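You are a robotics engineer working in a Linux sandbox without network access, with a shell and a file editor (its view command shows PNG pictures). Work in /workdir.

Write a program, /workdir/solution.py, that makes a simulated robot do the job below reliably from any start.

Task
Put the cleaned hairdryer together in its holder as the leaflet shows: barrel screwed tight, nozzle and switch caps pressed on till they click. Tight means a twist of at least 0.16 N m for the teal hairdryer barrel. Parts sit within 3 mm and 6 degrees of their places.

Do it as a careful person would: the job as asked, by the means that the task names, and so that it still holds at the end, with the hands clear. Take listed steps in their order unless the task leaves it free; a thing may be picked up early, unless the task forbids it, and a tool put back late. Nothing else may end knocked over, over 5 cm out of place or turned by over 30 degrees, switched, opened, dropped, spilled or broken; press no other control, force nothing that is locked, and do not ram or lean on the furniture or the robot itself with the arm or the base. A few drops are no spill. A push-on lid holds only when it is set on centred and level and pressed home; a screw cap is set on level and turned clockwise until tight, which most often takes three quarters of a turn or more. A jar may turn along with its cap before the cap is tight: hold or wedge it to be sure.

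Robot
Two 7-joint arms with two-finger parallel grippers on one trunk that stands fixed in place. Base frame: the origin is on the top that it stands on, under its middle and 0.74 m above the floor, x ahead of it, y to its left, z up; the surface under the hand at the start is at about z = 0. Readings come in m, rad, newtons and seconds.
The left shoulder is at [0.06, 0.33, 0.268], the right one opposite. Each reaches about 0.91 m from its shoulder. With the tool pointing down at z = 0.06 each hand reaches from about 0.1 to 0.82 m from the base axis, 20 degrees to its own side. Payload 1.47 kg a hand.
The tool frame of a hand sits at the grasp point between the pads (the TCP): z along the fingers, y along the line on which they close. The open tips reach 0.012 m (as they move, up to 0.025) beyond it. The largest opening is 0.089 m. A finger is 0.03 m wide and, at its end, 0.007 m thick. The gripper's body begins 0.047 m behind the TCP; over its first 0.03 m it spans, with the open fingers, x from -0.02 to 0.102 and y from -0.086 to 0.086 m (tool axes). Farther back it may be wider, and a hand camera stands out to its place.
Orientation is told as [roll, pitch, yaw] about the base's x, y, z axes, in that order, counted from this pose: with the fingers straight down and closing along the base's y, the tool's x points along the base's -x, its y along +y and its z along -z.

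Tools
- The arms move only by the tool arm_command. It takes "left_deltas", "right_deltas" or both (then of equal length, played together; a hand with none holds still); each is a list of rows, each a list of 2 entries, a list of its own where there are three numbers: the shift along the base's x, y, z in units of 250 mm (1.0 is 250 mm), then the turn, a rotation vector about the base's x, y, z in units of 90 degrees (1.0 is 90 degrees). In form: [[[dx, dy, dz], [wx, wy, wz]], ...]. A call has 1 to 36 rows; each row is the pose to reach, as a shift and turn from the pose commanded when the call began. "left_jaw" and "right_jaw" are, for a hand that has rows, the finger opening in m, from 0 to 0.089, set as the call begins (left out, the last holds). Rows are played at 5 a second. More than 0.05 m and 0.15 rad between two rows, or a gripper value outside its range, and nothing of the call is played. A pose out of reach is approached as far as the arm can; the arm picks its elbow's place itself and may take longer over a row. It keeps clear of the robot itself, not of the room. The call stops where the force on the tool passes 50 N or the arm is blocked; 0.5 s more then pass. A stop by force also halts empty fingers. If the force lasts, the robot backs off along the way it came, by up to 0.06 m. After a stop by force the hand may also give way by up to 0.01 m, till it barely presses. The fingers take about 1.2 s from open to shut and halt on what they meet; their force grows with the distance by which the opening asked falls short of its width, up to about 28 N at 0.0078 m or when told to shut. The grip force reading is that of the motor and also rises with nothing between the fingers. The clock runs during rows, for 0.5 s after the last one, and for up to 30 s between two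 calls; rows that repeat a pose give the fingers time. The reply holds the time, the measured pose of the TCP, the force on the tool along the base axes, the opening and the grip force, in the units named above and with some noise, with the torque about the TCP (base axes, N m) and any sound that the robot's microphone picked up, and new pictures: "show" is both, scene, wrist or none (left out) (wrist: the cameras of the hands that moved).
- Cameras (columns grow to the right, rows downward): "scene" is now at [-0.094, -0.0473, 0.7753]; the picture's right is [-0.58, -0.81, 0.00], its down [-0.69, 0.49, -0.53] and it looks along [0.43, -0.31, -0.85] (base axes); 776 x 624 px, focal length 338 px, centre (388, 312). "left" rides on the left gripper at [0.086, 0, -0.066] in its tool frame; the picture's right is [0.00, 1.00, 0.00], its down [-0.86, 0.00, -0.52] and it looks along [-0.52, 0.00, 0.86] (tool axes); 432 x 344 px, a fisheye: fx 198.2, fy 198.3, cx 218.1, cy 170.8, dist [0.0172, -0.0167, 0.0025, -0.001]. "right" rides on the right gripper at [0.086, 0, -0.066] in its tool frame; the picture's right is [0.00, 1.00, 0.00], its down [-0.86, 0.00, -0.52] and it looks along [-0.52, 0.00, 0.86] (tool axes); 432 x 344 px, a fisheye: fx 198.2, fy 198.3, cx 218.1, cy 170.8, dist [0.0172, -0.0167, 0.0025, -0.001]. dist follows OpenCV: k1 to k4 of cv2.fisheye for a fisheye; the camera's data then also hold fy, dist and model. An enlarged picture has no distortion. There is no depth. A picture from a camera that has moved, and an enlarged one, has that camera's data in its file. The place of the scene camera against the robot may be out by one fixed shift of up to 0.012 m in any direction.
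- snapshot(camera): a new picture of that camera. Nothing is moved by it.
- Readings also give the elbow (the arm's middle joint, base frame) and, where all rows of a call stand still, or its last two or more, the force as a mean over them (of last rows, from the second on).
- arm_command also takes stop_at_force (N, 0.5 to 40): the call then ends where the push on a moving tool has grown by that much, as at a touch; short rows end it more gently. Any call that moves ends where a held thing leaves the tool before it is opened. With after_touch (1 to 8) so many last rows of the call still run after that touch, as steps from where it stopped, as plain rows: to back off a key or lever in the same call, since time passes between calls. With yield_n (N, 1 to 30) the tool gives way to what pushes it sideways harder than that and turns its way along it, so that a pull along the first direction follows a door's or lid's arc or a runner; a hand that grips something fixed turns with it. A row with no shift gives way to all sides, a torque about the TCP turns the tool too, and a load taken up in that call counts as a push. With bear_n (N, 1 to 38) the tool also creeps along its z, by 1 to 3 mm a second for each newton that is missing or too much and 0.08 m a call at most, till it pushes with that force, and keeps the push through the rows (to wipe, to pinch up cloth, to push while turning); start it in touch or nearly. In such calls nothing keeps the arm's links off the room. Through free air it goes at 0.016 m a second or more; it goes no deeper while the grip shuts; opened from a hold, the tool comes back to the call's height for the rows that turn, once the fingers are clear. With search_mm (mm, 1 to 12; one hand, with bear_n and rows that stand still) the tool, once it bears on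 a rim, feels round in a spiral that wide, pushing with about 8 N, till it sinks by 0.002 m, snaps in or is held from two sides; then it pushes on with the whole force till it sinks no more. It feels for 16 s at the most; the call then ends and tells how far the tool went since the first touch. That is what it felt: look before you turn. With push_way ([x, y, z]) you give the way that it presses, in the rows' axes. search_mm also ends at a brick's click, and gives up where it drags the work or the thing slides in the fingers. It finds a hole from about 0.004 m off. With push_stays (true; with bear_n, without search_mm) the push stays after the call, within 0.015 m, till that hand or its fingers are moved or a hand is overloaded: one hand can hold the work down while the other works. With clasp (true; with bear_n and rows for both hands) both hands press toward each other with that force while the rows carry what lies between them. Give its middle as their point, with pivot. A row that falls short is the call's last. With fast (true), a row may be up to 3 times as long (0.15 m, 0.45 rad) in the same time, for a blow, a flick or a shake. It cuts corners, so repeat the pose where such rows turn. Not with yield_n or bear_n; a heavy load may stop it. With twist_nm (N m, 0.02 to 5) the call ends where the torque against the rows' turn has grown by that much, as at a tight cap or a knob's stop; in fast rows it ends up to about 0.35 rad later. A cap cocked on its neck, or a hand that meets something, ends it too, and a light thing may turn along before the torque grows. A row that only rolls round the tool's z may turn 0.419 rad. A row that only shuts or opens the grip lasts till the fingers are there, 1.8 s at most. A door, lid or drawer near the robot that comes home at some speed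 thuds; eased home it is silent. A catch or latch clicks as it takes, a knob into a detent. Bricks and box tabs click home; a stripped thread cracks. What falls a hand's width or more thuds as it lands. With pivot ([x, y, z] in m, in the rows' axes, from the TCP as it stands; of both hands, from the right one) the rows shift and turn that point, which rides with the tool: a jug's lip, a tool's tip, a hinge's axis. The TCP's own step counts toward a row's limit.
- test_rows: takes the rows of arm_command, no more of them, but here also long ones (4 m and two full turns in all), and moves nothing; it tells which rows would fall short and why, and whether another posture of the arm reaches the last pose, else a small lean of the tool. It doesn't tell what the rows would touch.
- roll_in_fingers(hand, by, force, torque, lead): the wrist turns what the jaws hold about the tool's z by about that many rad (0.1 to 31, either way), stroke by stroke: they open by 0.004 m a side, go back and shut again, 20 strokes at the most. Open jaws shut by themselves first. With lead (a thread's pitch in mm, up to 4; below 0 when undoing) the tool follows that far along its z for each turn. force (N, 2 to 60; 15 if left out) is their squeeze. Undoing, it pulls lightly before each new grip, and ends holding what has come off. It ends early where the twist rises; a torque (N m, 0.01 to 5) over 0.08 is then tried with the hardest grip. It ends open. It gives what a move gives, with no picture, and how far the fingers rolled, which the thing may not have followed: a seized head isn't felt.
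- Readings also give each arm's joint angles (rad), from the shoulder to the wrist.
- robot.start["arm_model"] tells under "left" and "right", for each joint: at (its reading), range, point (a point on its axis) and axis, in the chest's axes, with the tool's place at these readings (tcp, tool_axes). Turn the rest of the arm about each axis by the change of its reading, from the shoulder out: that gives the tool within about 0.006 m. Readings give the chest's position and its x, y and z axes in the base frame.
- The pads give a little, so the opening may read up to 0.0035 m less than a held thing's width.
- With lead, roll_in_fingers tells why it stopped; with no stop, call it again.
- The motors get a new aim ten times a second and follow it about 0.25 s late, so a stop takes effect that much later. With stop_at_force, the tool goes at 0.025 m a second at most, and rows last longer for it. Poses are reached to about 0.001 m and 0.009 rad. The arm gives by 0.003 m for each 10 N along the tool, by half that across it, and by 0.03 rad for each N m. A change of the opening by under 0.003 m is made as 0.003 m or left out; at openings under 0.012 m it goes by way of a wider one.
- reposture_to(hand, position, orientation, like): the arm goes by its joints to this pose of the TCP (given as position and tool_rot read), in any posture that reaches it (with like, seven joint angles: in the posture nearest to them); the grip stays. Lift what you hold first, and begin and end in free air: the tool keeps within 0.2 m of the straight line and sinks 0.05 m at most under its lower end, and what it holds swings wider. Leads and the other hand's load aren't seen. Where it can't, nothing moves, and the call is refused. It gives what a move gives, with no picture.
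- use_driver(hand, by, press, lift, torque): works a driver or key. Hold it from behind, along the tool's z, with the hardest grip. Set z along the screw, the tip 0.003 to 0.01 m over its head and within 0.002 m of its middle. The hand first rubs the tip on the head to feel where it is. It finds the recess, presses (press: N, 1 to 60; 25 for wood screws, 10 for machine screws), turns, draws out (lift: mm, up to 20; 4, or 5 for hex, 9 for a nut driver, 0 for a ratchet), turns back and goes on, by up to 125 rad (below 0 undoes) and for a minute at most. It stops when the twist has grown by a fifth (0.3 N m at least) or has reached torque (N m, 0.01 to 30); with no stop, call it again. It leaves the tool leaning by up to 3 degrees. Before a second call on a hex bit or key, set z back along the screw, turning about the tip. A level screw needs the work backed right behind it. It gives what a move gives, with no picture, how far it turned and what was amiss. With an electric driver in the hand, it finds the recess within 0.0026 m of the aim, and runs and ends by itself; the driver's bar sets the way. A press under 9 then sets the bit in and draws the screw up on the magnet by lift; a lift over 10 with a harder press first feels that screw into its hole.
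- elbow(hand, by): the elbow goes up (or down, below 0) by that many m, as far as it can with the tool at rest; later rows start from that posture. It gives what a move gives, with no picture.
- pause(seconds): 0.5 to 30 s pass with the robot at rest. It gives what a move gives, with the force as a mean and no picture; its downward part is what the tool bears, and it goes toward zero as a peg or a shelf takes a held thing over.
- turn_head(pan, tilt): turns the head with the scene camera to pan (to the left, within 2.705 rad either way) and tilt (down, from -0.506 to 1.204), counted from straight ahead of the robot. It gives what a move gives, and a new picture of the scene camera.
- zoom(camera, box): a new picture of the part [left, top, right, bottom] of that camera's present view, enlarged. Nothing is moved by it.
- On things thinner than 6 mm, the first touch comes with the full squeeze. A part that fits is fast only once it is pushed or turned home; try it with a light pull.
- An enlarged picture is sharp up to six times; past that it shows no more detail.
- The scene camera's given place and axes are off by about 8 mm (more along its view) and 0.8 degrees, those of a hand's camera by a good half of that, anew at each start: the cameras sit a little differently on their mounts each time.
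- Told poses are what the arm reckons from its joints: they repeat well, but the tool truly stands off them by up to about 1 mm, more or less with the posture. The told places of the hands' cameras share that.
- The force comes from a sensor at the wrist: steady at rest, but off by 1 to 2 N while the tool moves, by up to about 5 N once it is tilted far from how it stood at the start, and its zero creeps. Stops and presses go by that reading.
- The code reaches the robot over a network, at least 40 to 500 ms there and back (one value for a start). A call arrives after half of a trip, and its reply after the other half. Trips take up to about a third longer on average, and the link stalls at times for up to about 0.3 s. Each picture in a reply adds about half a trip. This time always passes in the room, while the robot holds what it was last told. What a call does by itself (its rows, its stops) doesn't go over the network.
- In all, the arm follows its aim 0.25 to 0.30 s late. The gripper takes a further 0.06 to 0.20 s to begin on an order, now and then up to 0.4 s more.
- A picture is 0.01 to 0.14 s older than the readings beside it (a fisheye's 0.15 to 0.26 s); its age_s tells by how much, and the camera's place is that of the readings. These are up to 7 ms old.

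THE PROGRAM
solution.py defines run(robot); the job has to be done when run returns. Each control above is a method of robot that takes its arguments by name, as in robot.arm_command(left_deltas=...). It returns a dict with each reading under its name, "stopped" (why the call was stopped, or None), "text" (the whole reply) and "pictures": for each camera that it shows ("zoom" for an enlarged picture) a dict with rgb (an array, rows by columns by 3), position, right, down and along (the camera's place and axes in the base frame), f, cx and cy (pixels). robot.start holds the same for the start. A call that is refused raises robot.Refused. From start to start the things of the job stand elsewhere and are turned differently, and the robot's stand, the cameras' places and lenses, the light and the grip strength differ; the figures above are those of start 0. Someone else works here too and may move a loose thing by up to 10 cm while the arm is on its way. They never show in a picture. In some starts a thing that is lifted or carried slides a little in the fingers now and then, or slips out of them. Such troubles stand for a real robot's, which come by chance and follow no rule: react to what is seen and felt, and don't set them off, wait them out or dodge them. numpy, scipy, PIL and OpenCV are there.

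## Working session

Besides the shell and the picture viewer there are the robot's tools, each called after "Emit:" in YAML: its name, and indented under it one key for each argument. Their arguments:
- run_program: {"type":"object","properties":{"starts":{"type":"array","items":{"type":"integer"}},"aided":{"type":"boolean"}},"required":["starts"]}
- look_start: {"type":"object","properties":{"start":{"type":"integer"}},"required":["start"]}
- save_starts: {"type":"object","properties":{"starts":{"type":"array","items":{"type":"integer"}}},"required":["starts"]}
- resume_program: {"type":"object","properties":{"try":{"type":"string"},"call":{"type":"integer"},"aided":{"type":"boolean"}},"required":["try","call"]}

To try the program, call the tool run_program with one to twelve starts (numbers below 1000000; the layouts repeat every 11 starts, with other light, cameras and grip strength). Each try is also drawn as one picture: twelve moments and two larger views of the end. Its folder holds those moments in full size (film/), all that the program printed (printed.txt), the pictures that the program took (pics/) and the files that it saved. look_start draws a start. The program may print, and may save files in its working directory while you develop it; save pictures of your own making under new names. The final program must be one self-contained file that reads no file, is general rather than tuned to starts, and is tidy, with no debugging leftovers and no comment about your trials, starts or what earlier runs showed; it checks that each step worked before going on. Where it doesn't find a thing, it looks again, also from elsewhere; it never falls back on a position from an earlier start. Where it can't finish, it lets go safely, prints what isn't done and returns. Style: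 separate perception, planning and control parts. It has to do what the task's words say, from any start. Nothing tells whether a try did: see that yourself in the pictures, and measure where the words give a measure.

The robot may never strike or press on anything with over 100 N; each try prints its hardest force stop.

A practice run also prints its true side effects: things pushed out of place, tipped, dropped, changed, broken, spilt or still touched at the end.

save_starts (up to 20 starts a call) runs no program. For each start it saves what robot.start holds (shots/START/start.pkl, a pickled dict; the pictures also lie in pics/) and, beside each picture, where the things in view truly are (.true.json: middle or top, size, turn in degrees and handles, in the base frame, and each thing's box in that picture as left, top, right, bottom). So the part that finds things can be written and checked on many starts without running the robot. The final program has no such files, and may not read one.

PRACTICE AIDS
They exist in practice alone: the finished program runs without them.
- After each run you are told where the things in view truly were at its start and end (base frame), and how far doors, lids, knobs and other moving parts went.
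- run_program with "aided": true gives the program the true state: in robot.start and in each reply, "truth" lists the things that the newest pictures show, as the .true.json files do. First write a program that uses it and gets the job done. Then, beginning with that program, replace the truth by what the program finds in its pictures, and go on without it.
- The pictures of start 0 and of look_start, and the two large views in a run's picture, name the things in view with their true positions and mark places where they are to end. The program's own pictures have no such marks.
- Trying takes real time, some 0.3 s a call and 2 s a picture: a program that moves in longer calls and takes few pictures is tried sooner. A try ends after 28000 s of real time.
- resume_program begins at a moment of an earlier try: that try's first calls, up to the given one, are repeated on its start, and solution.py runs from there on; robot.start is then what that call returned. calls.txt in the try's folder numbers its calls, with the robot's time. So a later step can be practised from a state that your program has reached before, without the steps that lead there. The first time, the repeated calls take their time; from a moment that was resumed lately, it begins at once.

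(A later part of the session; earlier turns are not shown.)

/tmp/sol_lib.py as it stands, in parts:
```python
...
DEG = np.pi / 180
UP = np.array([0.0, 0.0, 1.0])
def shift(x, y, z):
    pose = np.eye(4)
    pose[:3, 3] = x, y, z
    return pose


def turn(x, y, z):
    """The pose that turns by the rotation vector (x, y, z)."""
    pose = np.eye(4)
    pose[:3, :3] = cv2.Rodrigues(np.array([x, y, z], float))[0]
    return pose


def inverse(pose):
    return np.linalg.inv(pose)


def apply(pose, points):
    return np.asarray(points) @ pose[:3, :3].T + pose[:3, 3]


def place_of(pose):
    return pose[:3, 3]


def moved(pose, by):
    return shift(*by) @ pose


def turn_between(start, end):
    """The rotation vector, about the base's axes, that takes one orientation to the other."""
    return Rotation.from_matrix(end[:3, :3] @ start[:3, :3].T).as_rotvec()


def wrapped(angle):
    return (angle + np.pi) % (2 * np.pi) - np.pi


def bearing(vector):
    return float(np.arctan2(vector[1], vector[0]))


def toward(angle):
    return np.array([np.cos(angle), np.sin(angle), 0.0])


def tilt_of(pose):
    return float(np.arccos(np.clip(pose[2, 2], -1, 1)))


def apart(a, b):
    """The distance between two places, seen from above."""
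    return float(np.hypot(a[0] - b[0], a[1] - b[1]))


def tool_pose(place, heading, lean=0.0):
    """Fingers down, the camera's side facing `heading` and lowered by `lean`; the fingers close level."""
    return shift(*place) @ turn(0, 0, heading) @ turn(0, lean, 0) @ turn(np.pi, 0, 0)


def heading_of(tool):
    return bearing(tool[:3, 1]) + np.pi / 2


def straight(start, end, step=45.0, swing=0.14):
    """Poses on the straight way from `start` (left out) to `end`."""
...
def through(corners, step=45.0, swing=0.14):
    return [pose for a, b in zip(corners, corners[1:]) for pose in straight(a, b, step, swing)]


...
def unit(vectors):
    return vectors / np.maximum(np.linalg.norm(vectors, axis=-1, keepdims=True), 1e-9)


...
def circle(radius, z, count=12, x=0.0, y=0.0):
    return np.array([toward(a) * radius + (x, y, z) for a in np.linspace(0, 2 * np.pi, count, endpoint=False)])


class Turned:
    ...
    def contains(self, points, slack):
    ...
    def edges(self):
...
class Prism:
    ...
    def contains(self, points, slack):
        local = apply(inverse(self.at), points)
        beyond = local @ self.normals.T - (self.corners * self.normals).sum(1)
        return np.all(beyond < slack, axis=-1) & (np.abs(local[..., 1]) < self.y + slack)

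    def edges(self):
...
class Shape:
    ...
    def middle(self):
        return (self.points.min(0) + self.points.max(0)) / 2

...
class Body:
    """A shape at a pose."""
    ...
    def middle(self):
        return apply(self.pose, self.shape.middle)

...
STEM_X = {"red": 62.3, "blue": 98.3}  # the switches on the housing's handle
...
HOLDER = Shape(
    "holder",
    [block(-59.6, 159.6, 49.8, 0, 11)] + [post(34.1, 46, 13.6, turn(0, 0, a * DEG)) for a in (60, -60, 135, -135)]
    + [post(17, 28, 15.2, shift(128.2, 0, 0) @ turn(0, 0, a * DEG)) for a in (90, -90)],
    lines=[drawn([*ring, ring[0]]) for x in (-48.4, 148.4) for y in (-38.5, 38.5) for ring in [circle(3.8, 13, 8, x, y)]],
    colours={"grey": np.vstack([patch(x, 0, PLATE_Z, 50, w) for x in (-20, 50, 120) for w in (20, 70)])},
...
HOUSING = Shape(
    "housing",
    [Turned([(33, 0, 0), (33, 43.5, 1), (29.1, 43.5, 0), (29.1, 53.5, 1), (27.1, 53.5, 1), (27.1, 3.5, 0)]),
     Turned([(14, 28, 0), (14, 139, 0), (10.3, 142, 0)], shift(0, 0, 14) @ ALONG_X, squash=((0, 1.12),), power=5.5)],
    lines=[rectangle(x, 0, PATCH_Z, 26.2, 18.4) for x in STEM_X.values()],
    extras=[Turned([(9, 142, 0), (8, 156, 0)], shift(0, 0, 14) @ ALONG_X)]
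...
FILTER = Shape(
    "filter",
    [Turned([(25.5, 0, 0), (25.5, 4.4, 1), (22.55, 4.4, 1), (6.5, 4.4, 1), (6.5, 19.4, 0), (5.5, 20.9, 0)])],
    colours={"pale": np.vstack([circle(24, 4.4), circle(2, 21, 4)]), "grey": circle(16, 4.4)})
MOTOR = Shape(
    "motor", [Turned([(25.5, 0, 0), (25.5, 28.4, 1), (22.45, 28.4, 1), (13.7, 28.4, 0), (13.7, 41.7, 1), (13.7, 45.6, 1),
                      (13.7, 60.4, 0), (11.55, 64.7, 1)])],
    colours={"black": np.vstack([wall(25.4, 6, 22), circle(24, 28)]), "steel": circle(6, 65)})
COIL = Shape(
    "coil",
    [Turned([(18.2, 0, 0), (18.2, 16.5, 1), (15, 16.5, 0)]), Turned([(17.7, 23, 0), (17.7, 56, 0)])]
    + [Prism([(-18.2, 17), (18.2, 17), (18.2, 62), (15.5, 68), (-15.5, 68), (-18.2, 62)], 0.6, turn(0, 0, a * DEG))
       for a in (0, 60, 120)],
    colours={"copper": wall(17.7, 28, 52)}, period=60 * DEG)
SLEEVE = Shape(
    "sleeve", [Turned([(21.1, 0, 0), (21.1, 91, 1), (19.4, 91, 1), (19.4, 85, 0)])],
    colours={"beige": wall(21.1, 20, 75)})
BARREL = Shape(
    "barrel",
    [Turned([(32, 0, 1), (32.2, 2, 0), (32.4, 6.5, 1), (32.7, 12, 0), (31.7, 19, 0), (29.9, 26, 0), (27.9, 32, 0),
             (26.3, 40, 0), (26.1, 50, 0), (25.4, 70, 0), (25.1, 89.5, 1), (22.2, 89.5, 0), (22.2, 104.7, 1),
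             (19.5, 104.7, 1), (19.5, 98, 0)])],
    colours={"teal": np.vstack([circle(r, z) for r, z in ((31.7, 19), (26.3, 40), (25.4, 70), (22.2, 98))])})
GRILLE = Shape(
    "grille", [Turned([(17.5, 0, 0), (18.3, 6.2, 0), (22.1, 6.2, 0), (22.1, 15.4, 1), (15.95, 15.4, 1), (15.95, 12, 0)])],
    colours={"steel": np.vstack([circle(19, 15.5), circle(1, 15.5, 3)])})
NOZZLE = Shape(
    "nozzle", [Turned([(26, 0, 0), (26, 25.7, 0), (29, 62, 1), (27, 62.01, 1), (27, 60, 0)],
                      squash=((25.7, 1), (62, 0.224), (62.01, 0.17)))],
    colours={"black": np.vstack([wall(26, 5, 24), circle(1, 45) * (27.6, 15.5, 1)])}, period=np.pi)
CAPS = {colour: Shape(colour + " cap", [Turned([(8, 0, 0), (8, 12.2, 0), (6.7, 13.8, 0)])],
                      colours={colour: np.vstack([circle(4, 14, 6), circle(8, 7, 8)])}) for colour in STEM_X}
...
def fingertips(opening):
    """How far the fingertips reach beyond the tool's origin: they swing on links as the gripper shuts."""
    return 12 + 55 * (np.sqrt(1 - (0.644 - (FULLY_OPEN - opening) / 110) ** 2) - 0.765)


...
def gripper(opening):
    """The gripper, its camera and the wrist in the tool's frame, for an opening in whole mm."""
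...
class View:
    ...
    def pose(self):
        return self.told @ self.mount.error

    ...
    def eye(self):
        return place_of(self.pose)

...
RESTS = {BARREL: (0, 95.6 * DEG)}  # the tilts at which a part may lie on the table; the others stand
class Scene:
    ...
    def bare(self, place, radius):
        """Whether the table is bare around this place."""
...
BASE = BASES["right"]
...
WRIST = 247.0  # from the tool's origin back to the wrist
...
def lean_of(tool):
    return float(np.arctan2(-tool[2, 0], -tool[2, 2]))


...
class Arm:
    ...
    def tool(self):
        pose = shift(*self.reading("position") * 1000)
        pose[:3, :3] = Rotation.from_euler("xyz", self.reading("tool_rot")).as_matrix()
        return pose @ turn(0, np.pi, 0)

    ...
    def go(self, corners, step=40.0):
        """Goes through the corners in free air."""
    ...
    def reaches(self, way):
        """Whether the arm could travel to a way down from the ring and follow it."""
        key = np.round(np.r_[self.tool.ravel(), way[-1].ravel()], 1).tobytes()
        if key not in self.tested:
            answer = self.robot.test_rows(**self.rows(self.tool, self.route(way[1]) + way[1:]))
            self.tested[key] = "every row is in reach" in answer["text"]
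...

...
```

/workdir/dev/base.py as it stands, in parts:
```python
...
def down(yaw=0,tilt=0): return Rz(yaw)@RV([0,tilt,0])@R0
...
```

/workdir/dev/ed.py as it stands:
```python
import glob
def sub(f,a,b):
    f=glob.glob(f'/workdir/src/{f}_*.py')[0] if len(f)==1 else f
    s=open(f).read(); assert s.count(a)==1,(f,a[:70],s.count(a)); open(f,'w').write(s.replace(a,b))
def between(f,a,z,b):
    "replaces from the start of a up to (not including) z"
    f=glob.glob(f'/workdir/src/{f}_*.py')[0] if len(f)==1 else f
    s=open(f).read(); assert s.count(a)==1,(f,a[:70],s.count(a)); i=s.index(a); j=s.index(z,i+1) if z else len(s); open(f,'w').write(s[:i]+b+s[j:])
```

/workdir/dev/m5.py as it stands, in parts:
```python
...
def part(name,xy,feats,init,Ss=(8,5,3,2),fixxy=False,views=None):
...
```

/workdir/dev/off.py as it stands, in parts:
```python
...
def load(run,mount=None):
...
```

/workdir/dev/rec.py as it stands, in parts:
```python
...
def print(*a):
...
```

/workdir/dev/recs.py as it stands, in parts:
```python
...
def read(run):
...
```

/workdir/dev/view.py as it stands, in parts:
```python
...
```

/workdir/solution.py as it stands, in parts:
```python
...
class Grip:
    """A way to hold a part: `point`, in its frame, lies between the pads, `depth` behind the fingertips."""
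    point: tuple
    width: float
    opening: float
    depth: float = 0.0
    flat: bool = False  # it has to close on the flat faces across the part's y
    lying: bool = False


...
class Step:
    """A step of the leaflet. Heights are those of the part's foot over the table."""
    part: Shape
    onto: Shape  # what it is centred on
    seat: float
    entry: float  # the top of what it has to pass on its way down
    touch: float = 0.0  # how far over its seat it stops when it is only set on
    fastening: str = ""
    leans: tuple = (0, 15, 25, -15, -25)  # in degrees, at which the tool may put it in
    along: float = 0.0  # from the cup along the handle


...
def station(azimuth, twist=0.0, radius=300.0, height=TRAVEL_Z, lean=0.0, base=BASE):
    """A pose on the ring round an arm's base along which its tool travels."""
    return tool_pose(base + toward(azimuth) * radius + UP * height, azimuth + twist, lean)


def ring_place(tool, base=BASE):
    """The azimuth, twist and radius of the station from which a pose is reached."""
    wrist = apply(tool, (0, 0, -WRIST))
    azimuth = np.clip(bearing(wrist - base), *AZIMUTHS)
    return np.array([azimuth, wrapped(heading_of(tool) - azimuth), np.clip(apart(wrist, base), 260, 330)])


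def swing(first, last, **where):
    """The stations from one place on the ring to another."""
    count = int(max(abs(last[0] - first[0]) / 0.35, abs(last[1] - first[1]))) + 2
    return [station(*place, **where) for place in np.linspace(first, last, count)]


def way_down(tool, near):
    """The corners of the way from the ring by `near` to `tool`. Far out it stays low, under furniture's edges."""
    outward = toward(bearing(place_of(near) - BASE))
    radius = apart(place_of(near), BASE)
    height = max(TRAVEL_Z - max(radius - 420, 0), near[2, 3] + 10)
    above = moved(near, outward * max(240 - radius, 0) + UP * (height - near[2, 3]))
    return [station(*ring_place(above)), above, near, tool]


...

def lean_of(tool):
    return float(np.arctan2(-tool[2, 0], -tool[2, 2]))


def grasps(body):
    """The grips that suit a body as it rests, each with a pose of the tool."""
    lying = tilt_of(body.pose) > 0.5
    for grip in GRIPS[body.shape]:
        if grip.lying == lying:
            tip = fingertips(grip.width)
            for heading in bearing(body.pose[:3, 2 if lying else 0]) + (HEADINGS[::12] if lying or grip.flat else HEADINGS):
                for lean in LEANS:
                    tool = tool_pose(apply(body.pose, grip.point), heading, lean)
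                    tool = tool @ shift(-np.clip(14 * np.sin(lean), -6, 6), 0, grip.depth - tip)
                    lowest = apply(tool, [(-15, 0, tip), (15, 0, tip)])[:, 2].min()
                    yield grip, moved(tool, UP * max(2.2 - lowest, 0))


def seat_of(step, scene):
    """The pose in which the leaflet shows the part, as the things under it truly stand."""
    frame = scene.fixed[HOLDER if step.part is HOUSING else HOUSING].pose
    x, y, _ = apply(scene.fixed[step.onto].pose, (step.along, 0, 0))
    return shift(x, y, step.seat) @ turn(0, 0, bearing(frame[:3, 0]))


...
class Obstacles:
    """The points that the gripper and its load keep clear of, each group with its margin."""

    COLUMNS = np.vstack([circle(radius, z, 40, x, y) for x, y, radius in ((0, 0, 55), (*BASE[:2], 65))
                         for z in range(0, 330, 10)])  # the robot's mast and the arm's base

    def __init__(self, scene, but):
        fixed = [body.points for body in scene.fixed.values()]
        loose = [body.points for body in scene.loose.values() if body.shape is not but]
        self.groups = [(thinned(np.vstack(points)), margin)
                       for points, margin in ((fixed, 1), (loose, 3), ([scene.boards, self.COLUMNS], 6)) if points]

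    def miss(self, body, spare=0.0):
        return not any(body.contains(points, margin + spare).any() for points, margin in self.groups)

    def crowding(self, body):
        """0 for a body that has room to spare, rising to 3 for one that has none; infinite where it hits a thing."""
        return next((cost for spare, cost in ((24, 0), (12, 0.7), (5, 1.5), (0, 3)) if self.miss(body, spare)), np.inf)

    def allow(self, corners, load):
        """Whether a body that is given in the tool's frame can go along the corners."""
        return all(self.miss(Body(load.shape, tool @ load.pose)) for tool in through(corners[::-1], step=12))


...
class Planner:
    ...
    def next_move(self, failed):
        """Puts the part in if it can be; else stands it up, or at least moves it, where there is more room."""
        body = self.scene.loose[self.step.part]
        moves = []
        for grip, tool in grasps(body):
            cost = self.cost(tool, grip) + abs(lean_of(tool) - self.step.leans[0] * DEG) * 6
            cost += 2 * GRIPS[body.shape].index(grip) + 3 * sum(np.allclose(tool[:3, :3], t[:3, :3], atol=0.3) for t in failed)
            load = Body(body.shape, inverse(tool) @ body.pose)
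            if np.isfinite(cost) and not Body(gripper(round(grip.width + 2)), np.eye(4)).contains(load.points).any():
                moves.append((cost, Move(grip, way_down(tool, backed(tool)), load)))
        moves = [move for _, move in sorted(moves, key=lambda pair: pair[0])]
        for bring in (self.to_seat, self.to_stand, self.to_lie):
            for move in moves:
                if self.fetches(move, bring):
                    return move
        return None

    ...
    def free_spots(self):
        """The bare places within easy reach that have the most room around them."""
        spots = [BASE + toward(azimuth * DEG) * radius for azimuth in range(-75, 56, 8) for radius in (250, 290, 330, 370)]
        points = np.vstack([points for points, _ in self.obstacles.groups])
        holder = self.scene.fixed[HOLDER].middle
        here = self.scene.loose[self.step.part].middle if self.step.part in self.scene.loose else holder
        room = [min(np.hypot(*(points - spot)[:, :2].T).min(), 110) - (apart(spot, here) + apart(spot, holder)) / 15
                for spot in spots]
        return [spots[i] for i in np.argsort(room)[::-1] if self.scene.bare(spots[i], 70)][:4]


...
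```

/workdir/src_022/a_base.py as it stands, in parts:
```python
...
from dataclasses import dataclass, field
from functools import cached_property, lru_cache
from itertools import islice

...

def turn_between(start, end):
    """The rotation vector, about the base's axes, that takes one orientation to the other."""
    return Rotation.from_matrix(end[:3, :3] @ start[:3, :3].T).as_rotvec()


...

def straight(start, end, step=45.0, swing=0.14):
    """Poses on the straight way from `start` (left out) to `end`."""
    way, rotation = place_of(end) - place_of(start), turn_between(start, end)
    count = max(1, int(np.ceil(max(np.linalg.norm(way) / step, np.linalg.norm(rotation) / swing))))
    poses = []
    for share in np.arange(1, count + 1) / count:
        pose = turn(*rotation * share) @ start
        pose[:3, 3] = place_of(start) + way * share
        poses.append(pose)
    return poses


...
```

```bash
cd /workdir/dev; cat > t13.py <<'E'
from off import *
class Kinematics:
    """The right arm in its natural posture, with the elbow straight over the line from shoulder to wrist."""

    def __init__(self, start):
        model, chest = start["arm_model"]["right"], np.array(start["chest position"])
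        self.at, self.limits = np.array(model["at"]), np.array(model["range"]).T
        self.points, self.axes = (model["point"] + chest) * 1000, unit(np.array(model["axis"]))
        self.tool = shift(*(model["tcp"] + chest) * 1000)
        self.tool[:3, :3] = Rotation.from_matrix(np.transpose(model["tool_axes"])).as_matrix()

    def forward(self, joints):
        """For rows of joint angles, the tool's poses, and how each joint shifts and turns the tool."""
        poses, points, axes = np.tile(np.eye(4), (len(joints), 1, 1)), [], []
        for point, axis, angles in zip(self.points, self.axes, (joints - self.at).T):
            points.append(poses[:, :3] @ np.append(point, 1))
            axes.append(poses[:, :3, :3] @ axis)
            turns = np.tile(np.eye(4), (len(joints), 1, 1))
            turns[:, :3, :3] = Rotation.from_rotvec(np.outer(angles, axis)).as_matrix()
            poses = poses @ shift(*point) @ turns @ shift(*-point)
        tools = poses @ self.tool
        return tools, np.moveaxis(np.dstack([np.cross(axes, tools[:, :3, 3] - points) / WRIST, axes]), 0, 2)

    def joints(self, tools):
        """The joint angles for each of the tool's poses; nan for one that is out of reach."""
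        tools = np.array(tools)
        joints = np.array([(azimuth, -0.3, 0, 2.2, 0, 1.3, -twist) for azimuth, twist, _ in map(ring_place, tools)])
        for _ in range(25):
            reached, effects = self.forward(joints)
            effects[:, :, 2] = 0
            turns = Rotation.from_matrix(tools[:, :3, :3] @ reached[:, :3, :3].transpose(0, 2, 1)).as_rotvec()
            miss = np.c_[(tools - reached)[:, :3, 3] / WRIST, turns]
            step = effects.transpose(0, 2, 1) @ np.linalg.solve(effects @ effects.transpose(0, 2, 1) + 1e-3 * np.eye(6), miss[..., None])
            joints += step[..., 0] / np.maximum(np.abs(step).max(1) / 0.3, 1)
        return np.where(np.abs(miss).max(1, keepdims=True) < 0.005, joints, np.nan)
K=Kinematics(pickle.load(open('/workdir/shots/1/start.pkl','rb')))
t=time.time()
for z in (30,150,270):
  for lean,tw in ((0,0),(25,0),(-25,0),(-45,0),(45,90),(60,0),(60,90),(-60,90)):
    J=K.joints([tool_pose(BASE+(r,0,z),tw*DEG,lean*DEG) for r in (100,160,210,260,330,450,600)])
    print(z,lean,tw,' | '.join('%4.1f %3.1f %4.1f %4.1f'%tuple(q[[1,3,4,5]]) if np.isfinite(q[0]) else ' '*18 for q in J))
print(time.time()-t)
E
python3 t13.py
```

```text
30 0 0                    | -0.9 3.3 -0.0  0.7 | -0.5 3.2 -0.0  0.4 | -0.2 3.0 -0.0  0.4 | -0.0 2.8 -0.0  0.4 |  0.3 2.3 -0.0  0.5 |  0.7 1.7  0.0  0.8
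30 25 0 -0.5 3.2 -0.0  0.9 | -0.2 2.9 -0.0  0.9 | -0.1 2.8 -0.0  0.9 |  0.1 2.6 -0.0  0.9 |  0.2 2.4  0.0  1.0 |  0.6 1.9  0.0  1.2 |  1.1 0.8  0.0  1.6
30 -25 0                    |                    | -1.3 3.6 -0.0  0.4 | -0.1 3.3  0.0 -0.5 |  0.0 3.1  0.0 -0.4 |  0.3 2.7  0.0 -0.2 |  0.6 2.1 -0.0  0.0
30 -45 0                    |                    | -1.3 3.9 -0.0 -0.2 |  0.8 3.2  0.0 -1.7 |  0.6 3.1  0.0 -1.3 |  0.5 2.8  0.0 -0.9 |  0.7 2.3  0.0 -0.6
30 45 90 -0.2 3.1 -0.5  1.0 | -0.1 3.0 -0.7  1.0 | -0.0 2.9 -0.8  1.0 |  0.1 2.7 -0.9  1.0 |  0.2 2.5 -0.9  1.0 |  0.5 2.1 -0.9  1.1 |  0.9 1.5 -0.8  1.2
30 60 0  0.3 2.7  0.0  1.3 |  0.4 2.5  0.0  1.4 |  0.5 2.3  0.0  1.4 |  0.6 2.1  0.0  1.5 |  0.7 1.7  0.0  1.7 |  1.2 0.9  0.0  2.1 |                   
30 60 90  0.1 2.9 -0.5  1.1 |  0.2 2.8 -0.7  1.2 |  0.2 2.7 -0.8  1.2 |  0.3 2.6 -0.8  1.2 |  0.4 2.4 -0.9  1.2 |  0.6 2.0 -1.0  1.3 |  1.0 1.3 -1.0  1.4
30 -60 90  0.1 2.9  0.5  1.1 |  0.2 2.8  0.7  1.2 |  0.2 2.7  0.8  1.2 |  0.3 2.6  0.8  1.2 |  0.4 2.4  0.9  1.2 |  0.6 2.0  1.0  1.3 |  1.0 1.3  1.0  1.4
150 0 0 -1.8 3.2 -0.0  1.8 | -1.3 3.1 -0.0  1.3 | -0.9 3.0 -0.0  1.1 | -0.7 2.9 -0.0  1.0 | -0.4 2.6 -0.0  0.9 |  0.0 2.2 -0.0  0.9 |  0.5 1.6  0.0  1.1
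150 25 0 -0.9 3.0  0.0  1.6 | -0.6 2.8  0.0  1.4 | -0.4 2.7  0.0  1.3 | -0.2 2.5  0.0  1.3 | -0.0 2.3  0.0  1.3 |  0.4 1.8  0.0  1.4 |  1.2 0.4  0.0  2.0
150 -25 0 -2.3 3.1 -0.0  2.8 | -2.6 3.4 -0.0  2.0 | -1.9 3.3 -0.0  1.2 | -1.2 3.2 -0.0  0.7 | -0.7 3.0 -0.0  0.3 | -0.2 2.6 -0.0  0.2 |  0.3 2.1 -0.0  0.3
150 -45 0 -1.9 3.2 -0.0  2.6 | -2.4 3.2 -0.0  3.1 |                    |                    | -0.6 3.3 -0.0 -0.3 | -0.1 2.9  0.0 -0.4 |  0.3 2.3  0.0 -0.3
150 45 90 -0.8 3.0 -0.4  1.7 | -0.6 2.9 -0.5  1.5 | -0.5 2.8 -0.6  1.4 | -0.3 2.7 -0.7  1.3 | -0.1 2.5 -0.7  1.3 |  0.2 2.1 -0.8  1.2 |  0.7 1.5 -0.8  1.4
150 60 0 -0.2 2.6  0.0  1.7 |  0.0 2.4  0.0  1.7 |  0.2 2.3  0.0  1.8 |  0.3 2.1  0.0  1.8 |  0.5 1.7  0.0  1.9 |  1.0 0.9  0.0  2.3 |                   
150 60 90 -0.5 2.9 -0.4  1.7 | -0.3 2.8 -0.5  1.6 | -0.2 2.7 -0.7  1.5 | -0.1 2.6 -0.7  1.5 |  0.1 2.4 -0.8  1.4 |  0.4 2.0 -0.9  1.4 |  0.8 1.4 -1.0  1.5
150 -60 90 -0.5 2.9  0.4  1.7 | -0.3 2.8  0.5  1.6 | -0.2 2.7  0.7  1.5 | -0.1 2.6  0.7  1.5 |  0.1 2.4  0.8  1.4 |  0.4 2.0  0.9  1.4 |  0.8 1.4  1.0  1.5
270 0 0 -1.5 2.8 -0.0  1.8 | -1.2 2.7 -0.0  1.6 | -1.0 2.7 -0.0  1.5 | -0.8 2.6 -0.0  1.4 | -0.5 2.4 -0.0  1.3 | -0.1 2.0  0.0  1.2 |  0.4 1.3  0.0  1.4
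270 25 0 -1.0 2.6  0.0  1.9 | -0.7 2.5  0.0  1.8 | -0.5 2.4  0.0  1.7 | -0.4 2.3  0.0  1.7 | -0.1 2.0  0.0  1.7 |  0.3 1.5  0.0  1.8 |                   
270 -25 0 -2.0 2.9  0.0  1.8 | -1.8 3.0 -0.0  1.5 | -1.5 2.9 -0.0  1.3 | -1.2 2.9 -0.0  1.1 | -0.9 2.8 -0.0  0.8 | -0.4 2.5 -0.0  0.6 |  0.1 1.9 -0.0  0.7
270 -45 0 -1.5 2.8 -0.0  2.6 | -2.4 3.1  0.0  1.7 | -2.2 3.2 -0.0  1.3 | -1.7 3.2 -0.0  0.9 | -1.2 3.1 -0.0  0.4 | -0.5 2.8 -0.0  0.1 |  0.0 2.3 -0.0  0.1
270 45 90 -1.0 2.7 -0.4  2.1 | -0.8 2.7 -0.5  1.9 | -0.7 2.6 -0.6  1.8 | -0.5 2.5 -0.6  1.6 | -0.3 2.3 -0.7  1.5 |  0.1 2.0 -0.7  1.5 |  0.6 1.3 -0.7  1.6
270 60 0 -0.4 2.5  0.0  2.1 | -0.2 2.3  0.0  2.1 | -0.0 2.1  0.0  2.1 |  0.2 1.9  0.0  2.1 |  0.4 1.6  0.0  2.2 |                    |                   
270 60 90 -0.7 2.7 -0.4  2.1 | -0.6 2.7 -0.5  2.0 | -0.5 2.6 -0.7  1.9 | -0.3 2.5 -0.7  1.8 | -0.2 2.3 -0.8  1.7 |  0.2 1.9 -0.9  1.6 |  0.7 1.3 -1.0  1.7
270 -60 90 -0.7 2.7  0.4  2.1 | -0.6 2.7  0.5  2.0 | -0.5 2.6  0.7  1.9 | -0.3 2.5  0.7  1.8 | -0.2 2.3  0.8  1.7 |  0.2 1.9  0.9  1.6 |  0.7 1.3  1.0  1.7
0.18907403945922852
```

```bash
cd /workdir/dev; cat > t14.py <<'E'
from off import *
for run in sys.argv[1:]:
    L=pickle.load(open(glob.glob(f'/workdir/runs/{run}*')[0]+'/rec.pkl','rb')); prev=None; hist=[]
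    for i,(n,a,r) in enumerate(L):
        if n=='arm_command' and 'right_deltas' in a:
            P=np.array(r['right_position'])*1000; tgt=prev+np.array(a['right_deltas'][-1][0])*250 if prev is not None else P
            hist.append((P-tgt)[:2])
            if a.get('stop_at_force')==6: print(run[-2:],i,'dz %.0f'%(P[2]-prev[2]),*[h.round(1) for h in hist[-4:]])
        if isinstance(r,dict) and 'right_position' in r: prev=np.array(r['right_position'])*1000
E
python3 t14.py 022 023_start11 023_start13
```

```text
22 71 dz -28 [ 0.7 -0. ] [-0.2 -0.1] [-0.3 -0.1] [0.2 0.7]
22 104 dz -54 [0.  0.3] [ 0.2 -0.5] [ 0.4 -0.1] [0.2 0.5]
22 134 dz -48 [-0.3  0.1] [0.6 0.2] [ 0.2 -0.2] [0.1 0.7]
22 202 dz -19 [-0.4 -0.3] [-0.4  0. ] [-0.  -0.1] [1.1 0. ]
22 232 dz -88 [0.6 0.8] [-0.8 -0.4] [0.8 0.4] [-0.9 -0.8]
22 233 dz -6 [-0.8 -0.4] [0.8 0.4] [-0.9 -0.8] [0.4 0.4]
22 487 dz -84 [ 0.6 -0.3] [-0.3 -0.2] [-0.3 -0.2] [0.  0.5]
22 546 dz -11 [-0.4  0.1] [ 1.  -0.3] [0.1 0.2] [-0.5  0.5]
22 575 dz -20 [-0.   1.2] [ 0.3 -0.3] [-0.4  0. ] [-0.  -0.3]
22 610 dz -11 [-0.1 -0.4] [0.1 0.4] [-0.  -0.2] [0.5 0.1]
22 644 dz -10 [-0.   0.3] [-0.4 -0.6] [0.5 0.7] [-0.1  0.7]
11 72 dz -13 [ 0.4 -0.1] [0.4 0.7] [-0.1 -0.6] [-1.4 -1.4]
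11 107 dz -53 [ 0.6 -0.4] [0.1 0.4] [-0.4 -0.9] [-0.2  1. ]
11 137 dz -48 [-0.2 -0.1] [0.4 0.3] [-0.1 -0.4] [ 0.2 -0.2]
11 166 dz -18 [-0.4 -0.5] [ 0.1 -0. ] [0.1 0.4] [0.6 0.3]
11 195 dz -89 [-0.2  0. ] [ 0.  -0.1] [-0.1 -0.3] [0.6 0. ]
11 196 dz -5 [ 0.  -0.1] [-0.1 -0.3] [0.6 0. ] [-0.4  0.6]
11 278 dz -83 [ 0.5 -0.4] [-0.3  0.7] [ 0.3 -0. ] [ 0.1 -0. ]
11 338 dz -10 [ 0.6 -0.1] [-0.9  0.5] [ 0.  -0.3] [0.7 0.2]
11 368 dz -18 [-0.1 -0.7] [0.3 0.8] [ 0.  -0.6] [ 0.2 -0.1]
11 425 dz -11 [-0.1  0.6] [-0.2 -0.8] [-0.1  1. ] [-0. -0.]
11 457 dz -12 [-0.6  0.7] [ 0.2 -0.7] [0.2 0.4] [ 0.2 -0.3]
13 72 dz -27 [0.  0.8] [-0.2 -0.2] [ 0.1 -0.1] [0.1 0.3]
13 105 dz -54 [-0.2 -0.1] [-0.1  0.6] [ 0.3 -0.3] [0.7 0.4]
13 161 dz -49 [ 0.4 -0.2] [-0.6  0.3] [ 0.6 -0. ] [0.2 0.2]
13 190 dz -18 [-0.4 -0.1] [ 0.6 -0.4] [-0.2  0.4] [0.1 0.6]
13 219 dz -88 [-0.2 -0.6] [-0.1  0.8] [ 0.2 -0.3] [-0.3  0.1]
13 220 dz -6 [-0.1  0.8] [ 0.2 -0.3] [-0.3  0.1] [1.1 0.4]
13 249 dz -82 [-0.4  0. ] [0.5 0.8] [-0.1  0. ] [-0.  0.]
13 309 dz -10 [ 0.4 -0. ] [-0.8 -0.4] [0.3 0.1] [0.7 0.4]
13 378 dz -22 [-0.8  0. ] [0.5 0.5] [ 0.1 -0.3] [-0.2 -0.3]
13 412 dz -11 [0.9 0. ] [ 0.1 -0.1] [-0.2 -0.1] [-0.1  0.1]
13 448 dz -11 [-0.3  0.2] [0.  0.6] [ 0.9 -0.4] [-0.2 -0. ]
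```

```bash
cd /workdir && cat > src/e_plan.py <<'E'
# ======================================================================================================================
# Planning
# ======================================================================================================================

BASES = {"right": np.array([60.0, -330.0, 0.0]), "left": np.array([60.0, 330.0, 0.0])}
BASE = BASES["right"]
TRAVEL_Z = 270.0  # at this height the empty hand passes over the whole hairdryer
CLEARANCE = 22.0  # by which a part is carried over the things on its way
AZIMUTHS = (-100 * DEG, 68 * DEG)  # between these the right arm swings clear of the robot's mast
WRIST = 247.0  # from the tool's origin back to the wrist
MOST_TWIST = 2.55  # of the wrist, from where the camera faces away from the arm's base
MOST_LEAN = 62 * DEG
LEANS = np.array([0, 15, 25, 35, 45, 55, -15, -25, -35, -45, -55]) * DEG
HEADINGS = np.arange(24) * 15 * DEG


@dataclass(frozen=True)
class Grip:
    """A way to hold a part: `point`, in its frame, lies between the pads, `depth` behind the fingertips."""
    point: tuple
    width: float
    opening: float
    depth: float = 0.0
    flat: bool = False  # it has to close on the flat faces across the part's y
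    tumbled: bool = False  # it is for a part that does not stand upright


GRIPS = {
    HOUSING: [Grip((55, 0, 6), 32, 48, flat=True), Grip((0, 0, 27), 66, 82)],
    FILTER: [Grip((0, 0, 10.5), 13, 19)],
    MOTOR: [Grip((0, 0, 49), 27.4, 38)],
    COIL: [Grip((0, 0, 36), 36, 50)],
    SLEEVE: [Grip((0, 0, 56.5), 42, 56)],
    BARREL: [Grip((0, 0, 62.5), 51.5, 66), Grip((0, 0, 65), 52.5, 72, depth=16, tumbled=True)],
    GRILLE: [Grip((0, 0, 7.6), 43.5, 56)],
    NOZZLE: [Grip((0, 0, 8.5), 52, 66)],
    **{cap: [Grip((0, 0, 6), 16, 27)] for cap in CAPS.values()}}


@dataclass(frozen=True)
class Step:
    """A step of the leaflet. Heights are those of the part's foot over the table."""
    part: Shape
    onto: Shape  # what it is centred on
    seat: float
    entry: float  # the top of what it has to pass on its way down
    touch: float = 0.0  # how far over its seat it stops when it is only set on
    fastening: str = ""
    leans: tuple = (0, 15, 25, -15, -25)  # in degrees, at which the tool may put it in
    along: float = 0.0  # from the cup along the handle


STEPS = [
    Step(HOUSING, HOLDER, seat=12, entry=36),
    Step(FILTER, HOUSING, seat=15.5, entry=66),
    Step(MOTOR, HOUSING, seat=20.5, entry=66),
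    Step(COIL, MOTOR, seat=72, entry=86),
    Step(SLEEVE, COIL, seat=49.5, entry=140),
    Step(BARREL, HOUSING, seat=56, entry=141, touch=7, fastening="screw", leans=(0,)),
    Step(GRILLE, BARREL, seat=154.5, entry=161),
    Step(NOZZLE, BARREL, seat=145.7, entry=170, touch=10, fastening="snap", leans=(0,)),
    *(Step(CAPS[colour], HOUSING, seat=43, entry=51, touch=1.5, fastening="snap", leans=(25, 35), along=x)
      for colour, x in STEM_X.items())]


def seat_of(step, scene):
    """The pose in which the leaflet shows the part, as the things under it truly stand."""
    frame = scene.fixed[HOLDER if step.part is HOUSING else HOUSING].pose
    x, y, _ = apply(scene.fixed[step.onto].pose, (step.along, 0, 0))
    return shift(x, y, step.seat) @ turn(0, 0, bearing(frame[:3, 0]))


def station(azimuth, twist=0.0, radius=300.0, height=TRAVEL_Z, lean=0.0, base=BASE):
    """A pose on the ring round an arm's base along which its tool travels."""
    return tool_pose(base + toward(azimuth) * radius + UP * height, azimuth + twist, lean)


def ring_place(tool, base=BASE):
    """The azimuth, twist and radius of the station from which a pose is reached."""
    wrist = apply(tool, (0, 0, -WRIST))
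    azimuth = np.clip(bearing(wrist - base), *AZIMUTHS)
    return np.array([azimuth, wrapped(heading_of(tool) - azimuth), np.clip(apart(place_of(tool), base), 260, 330)])


def swing(first, last, **where):
    """The stations from one place on the ring to another."""
    count = int(max(abs(last[0] - first[0]) / 0.35, abs(last[1] - first[1]))) + 2
    return [station(*place, **where) for place in np.linspace(first, last, count)]


def way_down(tool, near):
    """The corners of the way from the ring by `near` to `tool`. Far out it stays low, under furniture's edges."""
    outward = toward(bearing(place_of(near) - BASE))
    radius = apart(place_of(near), BASE)
    height = max(TRAVEL_Z - max(radius - 420, 0), near[2, 3])
    above = moved(at_height(near, height), outward * max(240 - radius, 0))
    return [station(*ring_place(above)), above, near, tool]


def backed(tool, by=70.0):
    return tool @ shift(0, 0, -by)


def natural_joints(azimuth, twist):
    """About the joint angles of the arm at a station, with its elbow straight up."""
    return np.array([azimuth, -0.5, 0, 2.3, 0, 1.3, -twist])


class Kinematics:
    """The right arm in its natural posture, with the elbow straight over the line from shoulder to wrist."""

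    def __init__(self, start):
        model, chest = start["arm_model"]["right"], np.array(start["chest position"])
        self.at = np.array(model["at"])
        self.points, self.axes = (model["point"] + chest) * 1000, unit(np.array(model["axis"]))
        self.tool = shift(*(model["tcp"] + chest) * 1000)
        self.tool[:3, :3] = Rotation.from_matrix(np.transpose(model["tool_axes"])).as_matrix()

    def forward(self, joints):
        """For rows of joint angles, the tool's poses, and how each joint shifts and turns the tool."""
        poses, points, axes = np.tile(np.eye(4), (len(joints), 1, 1)), [], []
        for point, axis, angles in zip(self.points, self.axes, (joints - self.at).T):
            points.append(poses[:, :3] @ np.append(point, 1))
            axes.append(poses[:, :3, :3] @ axis)
            turns = np.tile(np.eye(4), (len(joints), 1, 1))
            turns[:, :3, :3] = Rotation.from_rotvec(np.outer(angles, axis)).as_matrix()
            poses = poses @ shift(*point) @ turns @ shift(*-point)
        tools = poses @ self.tool
        return tools, np.moveaxis(np.dstack([np.cross(axes, tools[:, :3, 3] - points) / WRIST, axes]), 0, 2)

    def joints(self, tools):
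        """The joint angles for each of the tool's poses; nan for one that is out of reach."""
        tools, joints = np.array(tools), np.array([natural_joints(*ring_place(tool)[:2]) for tool in tools])
        for _ in range(25):
            reached, effects = self.forward(joints)
            effects[:, :, 2] = 0
            turns = Rotation.from_matrix(tools[:, :3, :3] @ reached[:, :3, :3].swapaxes(1, 2)).as_rotvec()
            miss = np.c_[(tools - reached)[:, :3, 3] / WRIST, turns]
            damped = effects @ effects.swapaxes(1, 2) + 1e-3 * np.eye(6)
            step = (effects.swapaxes(1, 2) @ np.linalg.solve(damped, miss[..., None]))[..., 0]
            joints += step / np.maximum(np.abs(step).max(1, keepdims=True) / 0.3, 1)
        return np.where(np.abs(miss).max(1, keepdims=True) < 0.005, joints, np.nan)

    def strains(self, tools):
        """How awkward each pose is; infinite where a joint is at its end or the wrist so straight that it may flip."""
        _, shoulder, _, elbow, roll, wrist, twist = self.joints(tools).T
        possible = (np.abs(shoulder) < 1.7) & (elbow > 0.4) & (elbow < 3.1) & (wrist > 0.3) & (np.abs(twist) < MOST_TWIST)
        tight = np.maximum([elbow - 2.9, 0.5 - wrist, (1.6 - elbow) / 5], 0) / 0.1
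        return np.where(possible, (tight ** 2).sum(0) + (twist / 2.2) ** 2 + (roll / 1.5) ** 2, np.inf)

    def follows(self, corners):
        """Whether the arm can go through the corners without leaving its posture."""
        poses = through(corners)
        return np.isfinite(self.strains(poses)).all() and np.abs(np.diff(self.joints(poses), axis=0)).max() < 1


def thinned(points, size=4.0):
    return points[np.unique(np.round(points / size), axis=0, return_index=True)[1]]


class Obstacles:
    """The points that the gripper and its load keep clear of, each group with its margin."""

    COLUMNS = np.vstack([circle(radius, z, 40, x, y) for x, y, radius in ((0, 0, 55), (*BASE[:2], 65))
                         for z in range(0, 330, 10)])  # the robot's mast and the arm's base
    CELL, CELLS = 5.0, 400  # of the relief, whose middle is the origin

    def __init__(self, scene, but):
        fixed = [body.points for body in scene.fixed.values()]
        loose = [body.points for body in scene.loose.values() if body.shape is not but]
        self.groups = [(thinned(np.vstack(points)), margin)
                       for points, margin in ((fixed, 1), (loose, 3), ([scene.boards, self.COLUMNS], 6)) if points]
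        things, heights = np.vstack(fixed + loose), np.zeros((self.CELLS, self.CELLS))
        np.maximum.at(heights, self.cells(things), things[:, 2])
        self.relief = maximum_filter(heights, 7)

    def cells(self, points):
        return tuple(np.clip(points[:, :2] / self.CELL + self.CELLS / 2, 0, self.CELLS - 1).astype(int).T)

    def headroom(self, points):
        """How far the points are over the table and the things on it."""
        return (points[:, 2] - self.relief[self.cells(points)]).min()

    def miss(self, body, spare=0.0):
        return not any(body.contains(points, margin + spare).any() for points, margin in self.groups)

    def crowding(self, body):
        """0 for a body that has room to spare, rising to 3 for one that has none; infinite where it hits a thing."""
        return next((cost for spare, cost in ((24, 0), (12, 0.7), (5, 1.5), (0, 3)) if self.miss(body, spare)), np.inf)

    def allow(self, corners, load):
        """Whether a body that is given in the tool's frame can go along the corners."""
        return all(self.miss(Body(load.shape, tool @ load.pose)) for tool in through(corners[::-1], step=12))


@dataclass
class Move:
    """How a part is fetched, how it then sits in the tool's frame, and how it is carried to its goal."""
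    grip: Grip
    fetch: list
    load: Body
    carry: list = None  # it ends a little over the goal
    goal: np.ndarray = None  # the part's pose
    seats: bool = False  # the goal is its seat, not a place on the table from which it can be taken better


def grasps(body):
    """The grips that suit a body as it rests, each with a pose of the tool."""
    tumbled, lying = tilt_of(body.pose) > 0.5, abs(body.pose[2, 2]) < np.cos(0.5)
    for grip in GRIPS[body.shape]:
        tip = fingertips(grip.width)
        headings = bearing(body.pose[:3, 2 if lying else 0]) + (HEADINGS[::12] if lying or grip.flat else HEADINGS)
        for heading, lean in product(headings, LEANS if grip.tumbled == tumbled else []):
            tool = tool_pose(apply(body.pose, grip.point), heading, lean)
            tool = tool @ shift(-np.clip(14 * np.sin(lean), -6, 6), 0, grip.depth - tip)
            lowest = apply(tool, [(-15, 0, tip), (15, 0, tip)])[:, 2].min()
            yield grip, moved(tool, UP * max(2.2 - lowest, 0))


class Planner:
    """Finds the next move of a step. `reaches` tells whether the arm stays clear of the robot on a way down."""

    def __init__(self, scene, step, kinematics, reaches):
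        self.scene, self.step, self.kinematics, self.reaches = scene, step, kinematics, reaches
        self.obstacles = Obstacles(scene, but=step.part)

    def next_move(self, failed):
        """Puts the part in if it can be; else stands it up, or at least moves it, where there is more room."""
        body = self.scene.loose[self.step.part]
        options, moves = list(grasps(body)), []
        for (grip, tool), cost in zip(options, self.costs(options)):
            cost += 6 * abs(lean_of(tool) - self.step.leans[0] * DEG) + 2 * GRIPS[body.shape].index(grip)
            cost += 3 * sum(np.allclose(tool[:3, :3], other[:3, :3], atol=0.3) for other in failed)
            load = Body(body.shape, inverse(tool) @ body.pose)
            if np.isfinite(cost) and not gripper(round(grip.width + 2)).contains(load.points).any():
                moves.append((cost, Move(grip, way_down(tool, backed(tool)), load)))
        moves = [move for _, move in sorted(moves, key=lambda pair: pair[0])]
        for goals in (self.seats, *(partial(self.rests, tilt=tilt) for tilt in RESTS[body.shape])):
            for move in moves:
                if self.completes(move, move.fetch[-1], goals(move)) and self.fetches(move):
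                    return move
        return None

    def way_out(self, move, tool):
        """Gives a move whose part is in the hand a goal on the table; tells whether there is one."""
        return any(self.completes(move, tool, self.rests(move, tilt)) for tilt in RESTS[self.step.part])

    def costs(self, options):
        """How awkward and how crowded each pair of grip and tool pose is; infinite for one that can't be taken."""
        costs = self.kinematics.strains([tool for _, tool in options]) if options else []
        for index in np.flatnonzero(np.isfinite(costs)):
            hand = Body(gripper(options[index][0].opening), options[index][1])
            over_table = hand.points[hand.shape.points[:, 2] < -20, 2].min()
            costs[index] += self.obstacles.crowding(hand) + max(25 - over_table, 0) / 5 if over_table > 8 else np.inf
        return costs

    def fetches(self, move):
        hand = Body(gripper(move.grip.opening), np.eye(4))
        return self.kinematics.follows(move.fetch) and self.obstacles.allow(move.fetch, hand) and self.reaches(move.fetch)

    def completes(self, move, start, goals):
        """Gives the move the best of the goals that its part can be carried to from `start`; tells if there is one."""
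        hand = Body(gripper(move.grip.opening), np.eye(4))
        tools = [goal @ inverse(move.load.pose) for goal, _ in goals]
        costs = np.add(self.costs([(move.grip, tool) for tool in tools]), [cost for _, cost in goals])
        for index in np.argsort(costs)[:min(np.isfinite(costs).sum(), 8)]:
            goal, tool = goals[index][0], tools[index]
            near = moved(tool, UP * (self.step.entry - self.step.seat + 15 if move.seats else 25))
            for least in (0, 150):
                carry = self.carry(start, near, least, np.vstack([hand.points, move.load.points]))
                if (self.kinematics.follows([start, *carry, tool]) and self.obstacles.allow([start, *carry, tool], hand)
                        and self.obstacles.allow(carry, move.load) and self.reaches(way_down(tool, near))):
                    move.carry, move.goal = carry, goal
                    return True
        return False

    def carry(self, start, end, least, points):
        """The way along the ring, as low as the things on the table let these points of the tool's frame go."""
        stations = swing(ring_place(start), ring_place(end))
        corners = [at_height(start, TRAVEL_Z), *stations, at_height(end, TRAVEL_Z)]
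        poses = corners[:1] + through(corners, step=25)
        heights = TRAVEL_Z + CLEARANCE - np.array([self.obstacles.headroom(apply(pose, points)) for pose in poses])
        heights[[0, -1]] = np.maximum(heights[[0, -1]], (start[2, 3], end[2, 3]))
        gone = np.cumsum([apart(place_of(a), place_of(b)) for a, b in zip(poses[:1] + poses, poses)])
        heights = np.max(heights - 1.5 * np.maximum(np.abs(gone - gone[:, None]) - 15, 0), axis=1)
        return [at_height(pose, max(height, least)) for pose, height in zip(poses, heights)] + [end]

    def seats(self, move):
        """The poses in which the part may be put in, each with a cost. A screw wants the wrist wound back."""
        step, move.seats = self.step, True
        if move.grip.tumbled or round(lean_of(move.fetch[-1]) / DEG) not in step.leans:
            return []
        turns = np.arange(0, 2 * np.pi - 0.01, step.part.period) if step.part.period > 3 else HEADINGS
        goals = [seat_of(step, self.scene) @ turn(0, 0, angle) for angle in turns]
        twists = [ring_place(goal @ inverse(move.load.pose))[1] for goal in goals]
        return [(goal, 4 * (MOST_TWIST - twist) * (step.fastening == "screw")) for goal, twist in zip(goals, twists)]

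    def rests(self, move, tilt):
        """The poses at this tilt in which the part may be set on the table, each with a cost."""
        shape, goals, move.seats = self.step.part, [], False
        leans = {wrapped(lean_of(inverse(move.load.pose)) + side * tilt) for side in (1, -1)}
        for spot, heading, lean in product(self.free_spots, HEADINGS[::2], leans):
            if abs(lean) <= MOST_LEAN:
                body = Body(shape, tool_pose(spot, heading, lean) @ move.load.pose)
                body.pose = moved(body.pose, spot - (*body.middle[:2], body.points[:, 2].min()))
                radial = abs(body.pose[:3, 2] @ toward(bearing(spot - BASE)))
                goals.append((body.pose, 5 * radial + 2 * self.obstacles.crowding(body)))
        return goals

    @cached_property
    def free_spots(self):
        """The bare places within easy reach that have the most room around them."""
        spots = [BASE + toward(azimuth * DEG) * radius for azimuth in range(-75, 56, 8) for radius in (260, 295, 330, 370)]
        points = np.vstack([points for points, _ in self.obstacles.groups])
        holder = self.scene.fixed[HOLDER].middle
        here = self.scene.loose[self.step.part].middle if self.step.part in self.scene.loose else holder
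        room = [min(np.hypot(*(points - spot)[:, :2].T).min(), 110) - (apart(spot, here) + apart(spot, holder)) / 15
                for spot in spots]
        return [spots[i] for i in np.argsort(room)[::-1] if self.scene.bare(spots[i], 70)][:4]


E
cd dev && python3 - <<'E'
from ed import *
sub('a','from functools import cached_property, lru_cache\nfrom itertools import islice','from functools import cached_property, lru_cache, partial\nfrom itertools import islice, product')
sub('a','def turn_between(','def at_height(pose, z):\n    return moved(pose, UP * (z - pose[2, 3]))\n\n\ndef turn_between(')
sub('a','def straight(','def lean_of(tool):\n    return float(np.arctan2(-tool[2, 0], -tool[2, 2]))\n\n\ndef straight(')
E
grep -n "lean_of(inverse" ../src/e_plan.py
```

```text
301:        leans = {wrapped(lean_of(inverse(move.load.pose)) + side * tilt) for side in (1, -1)}
```

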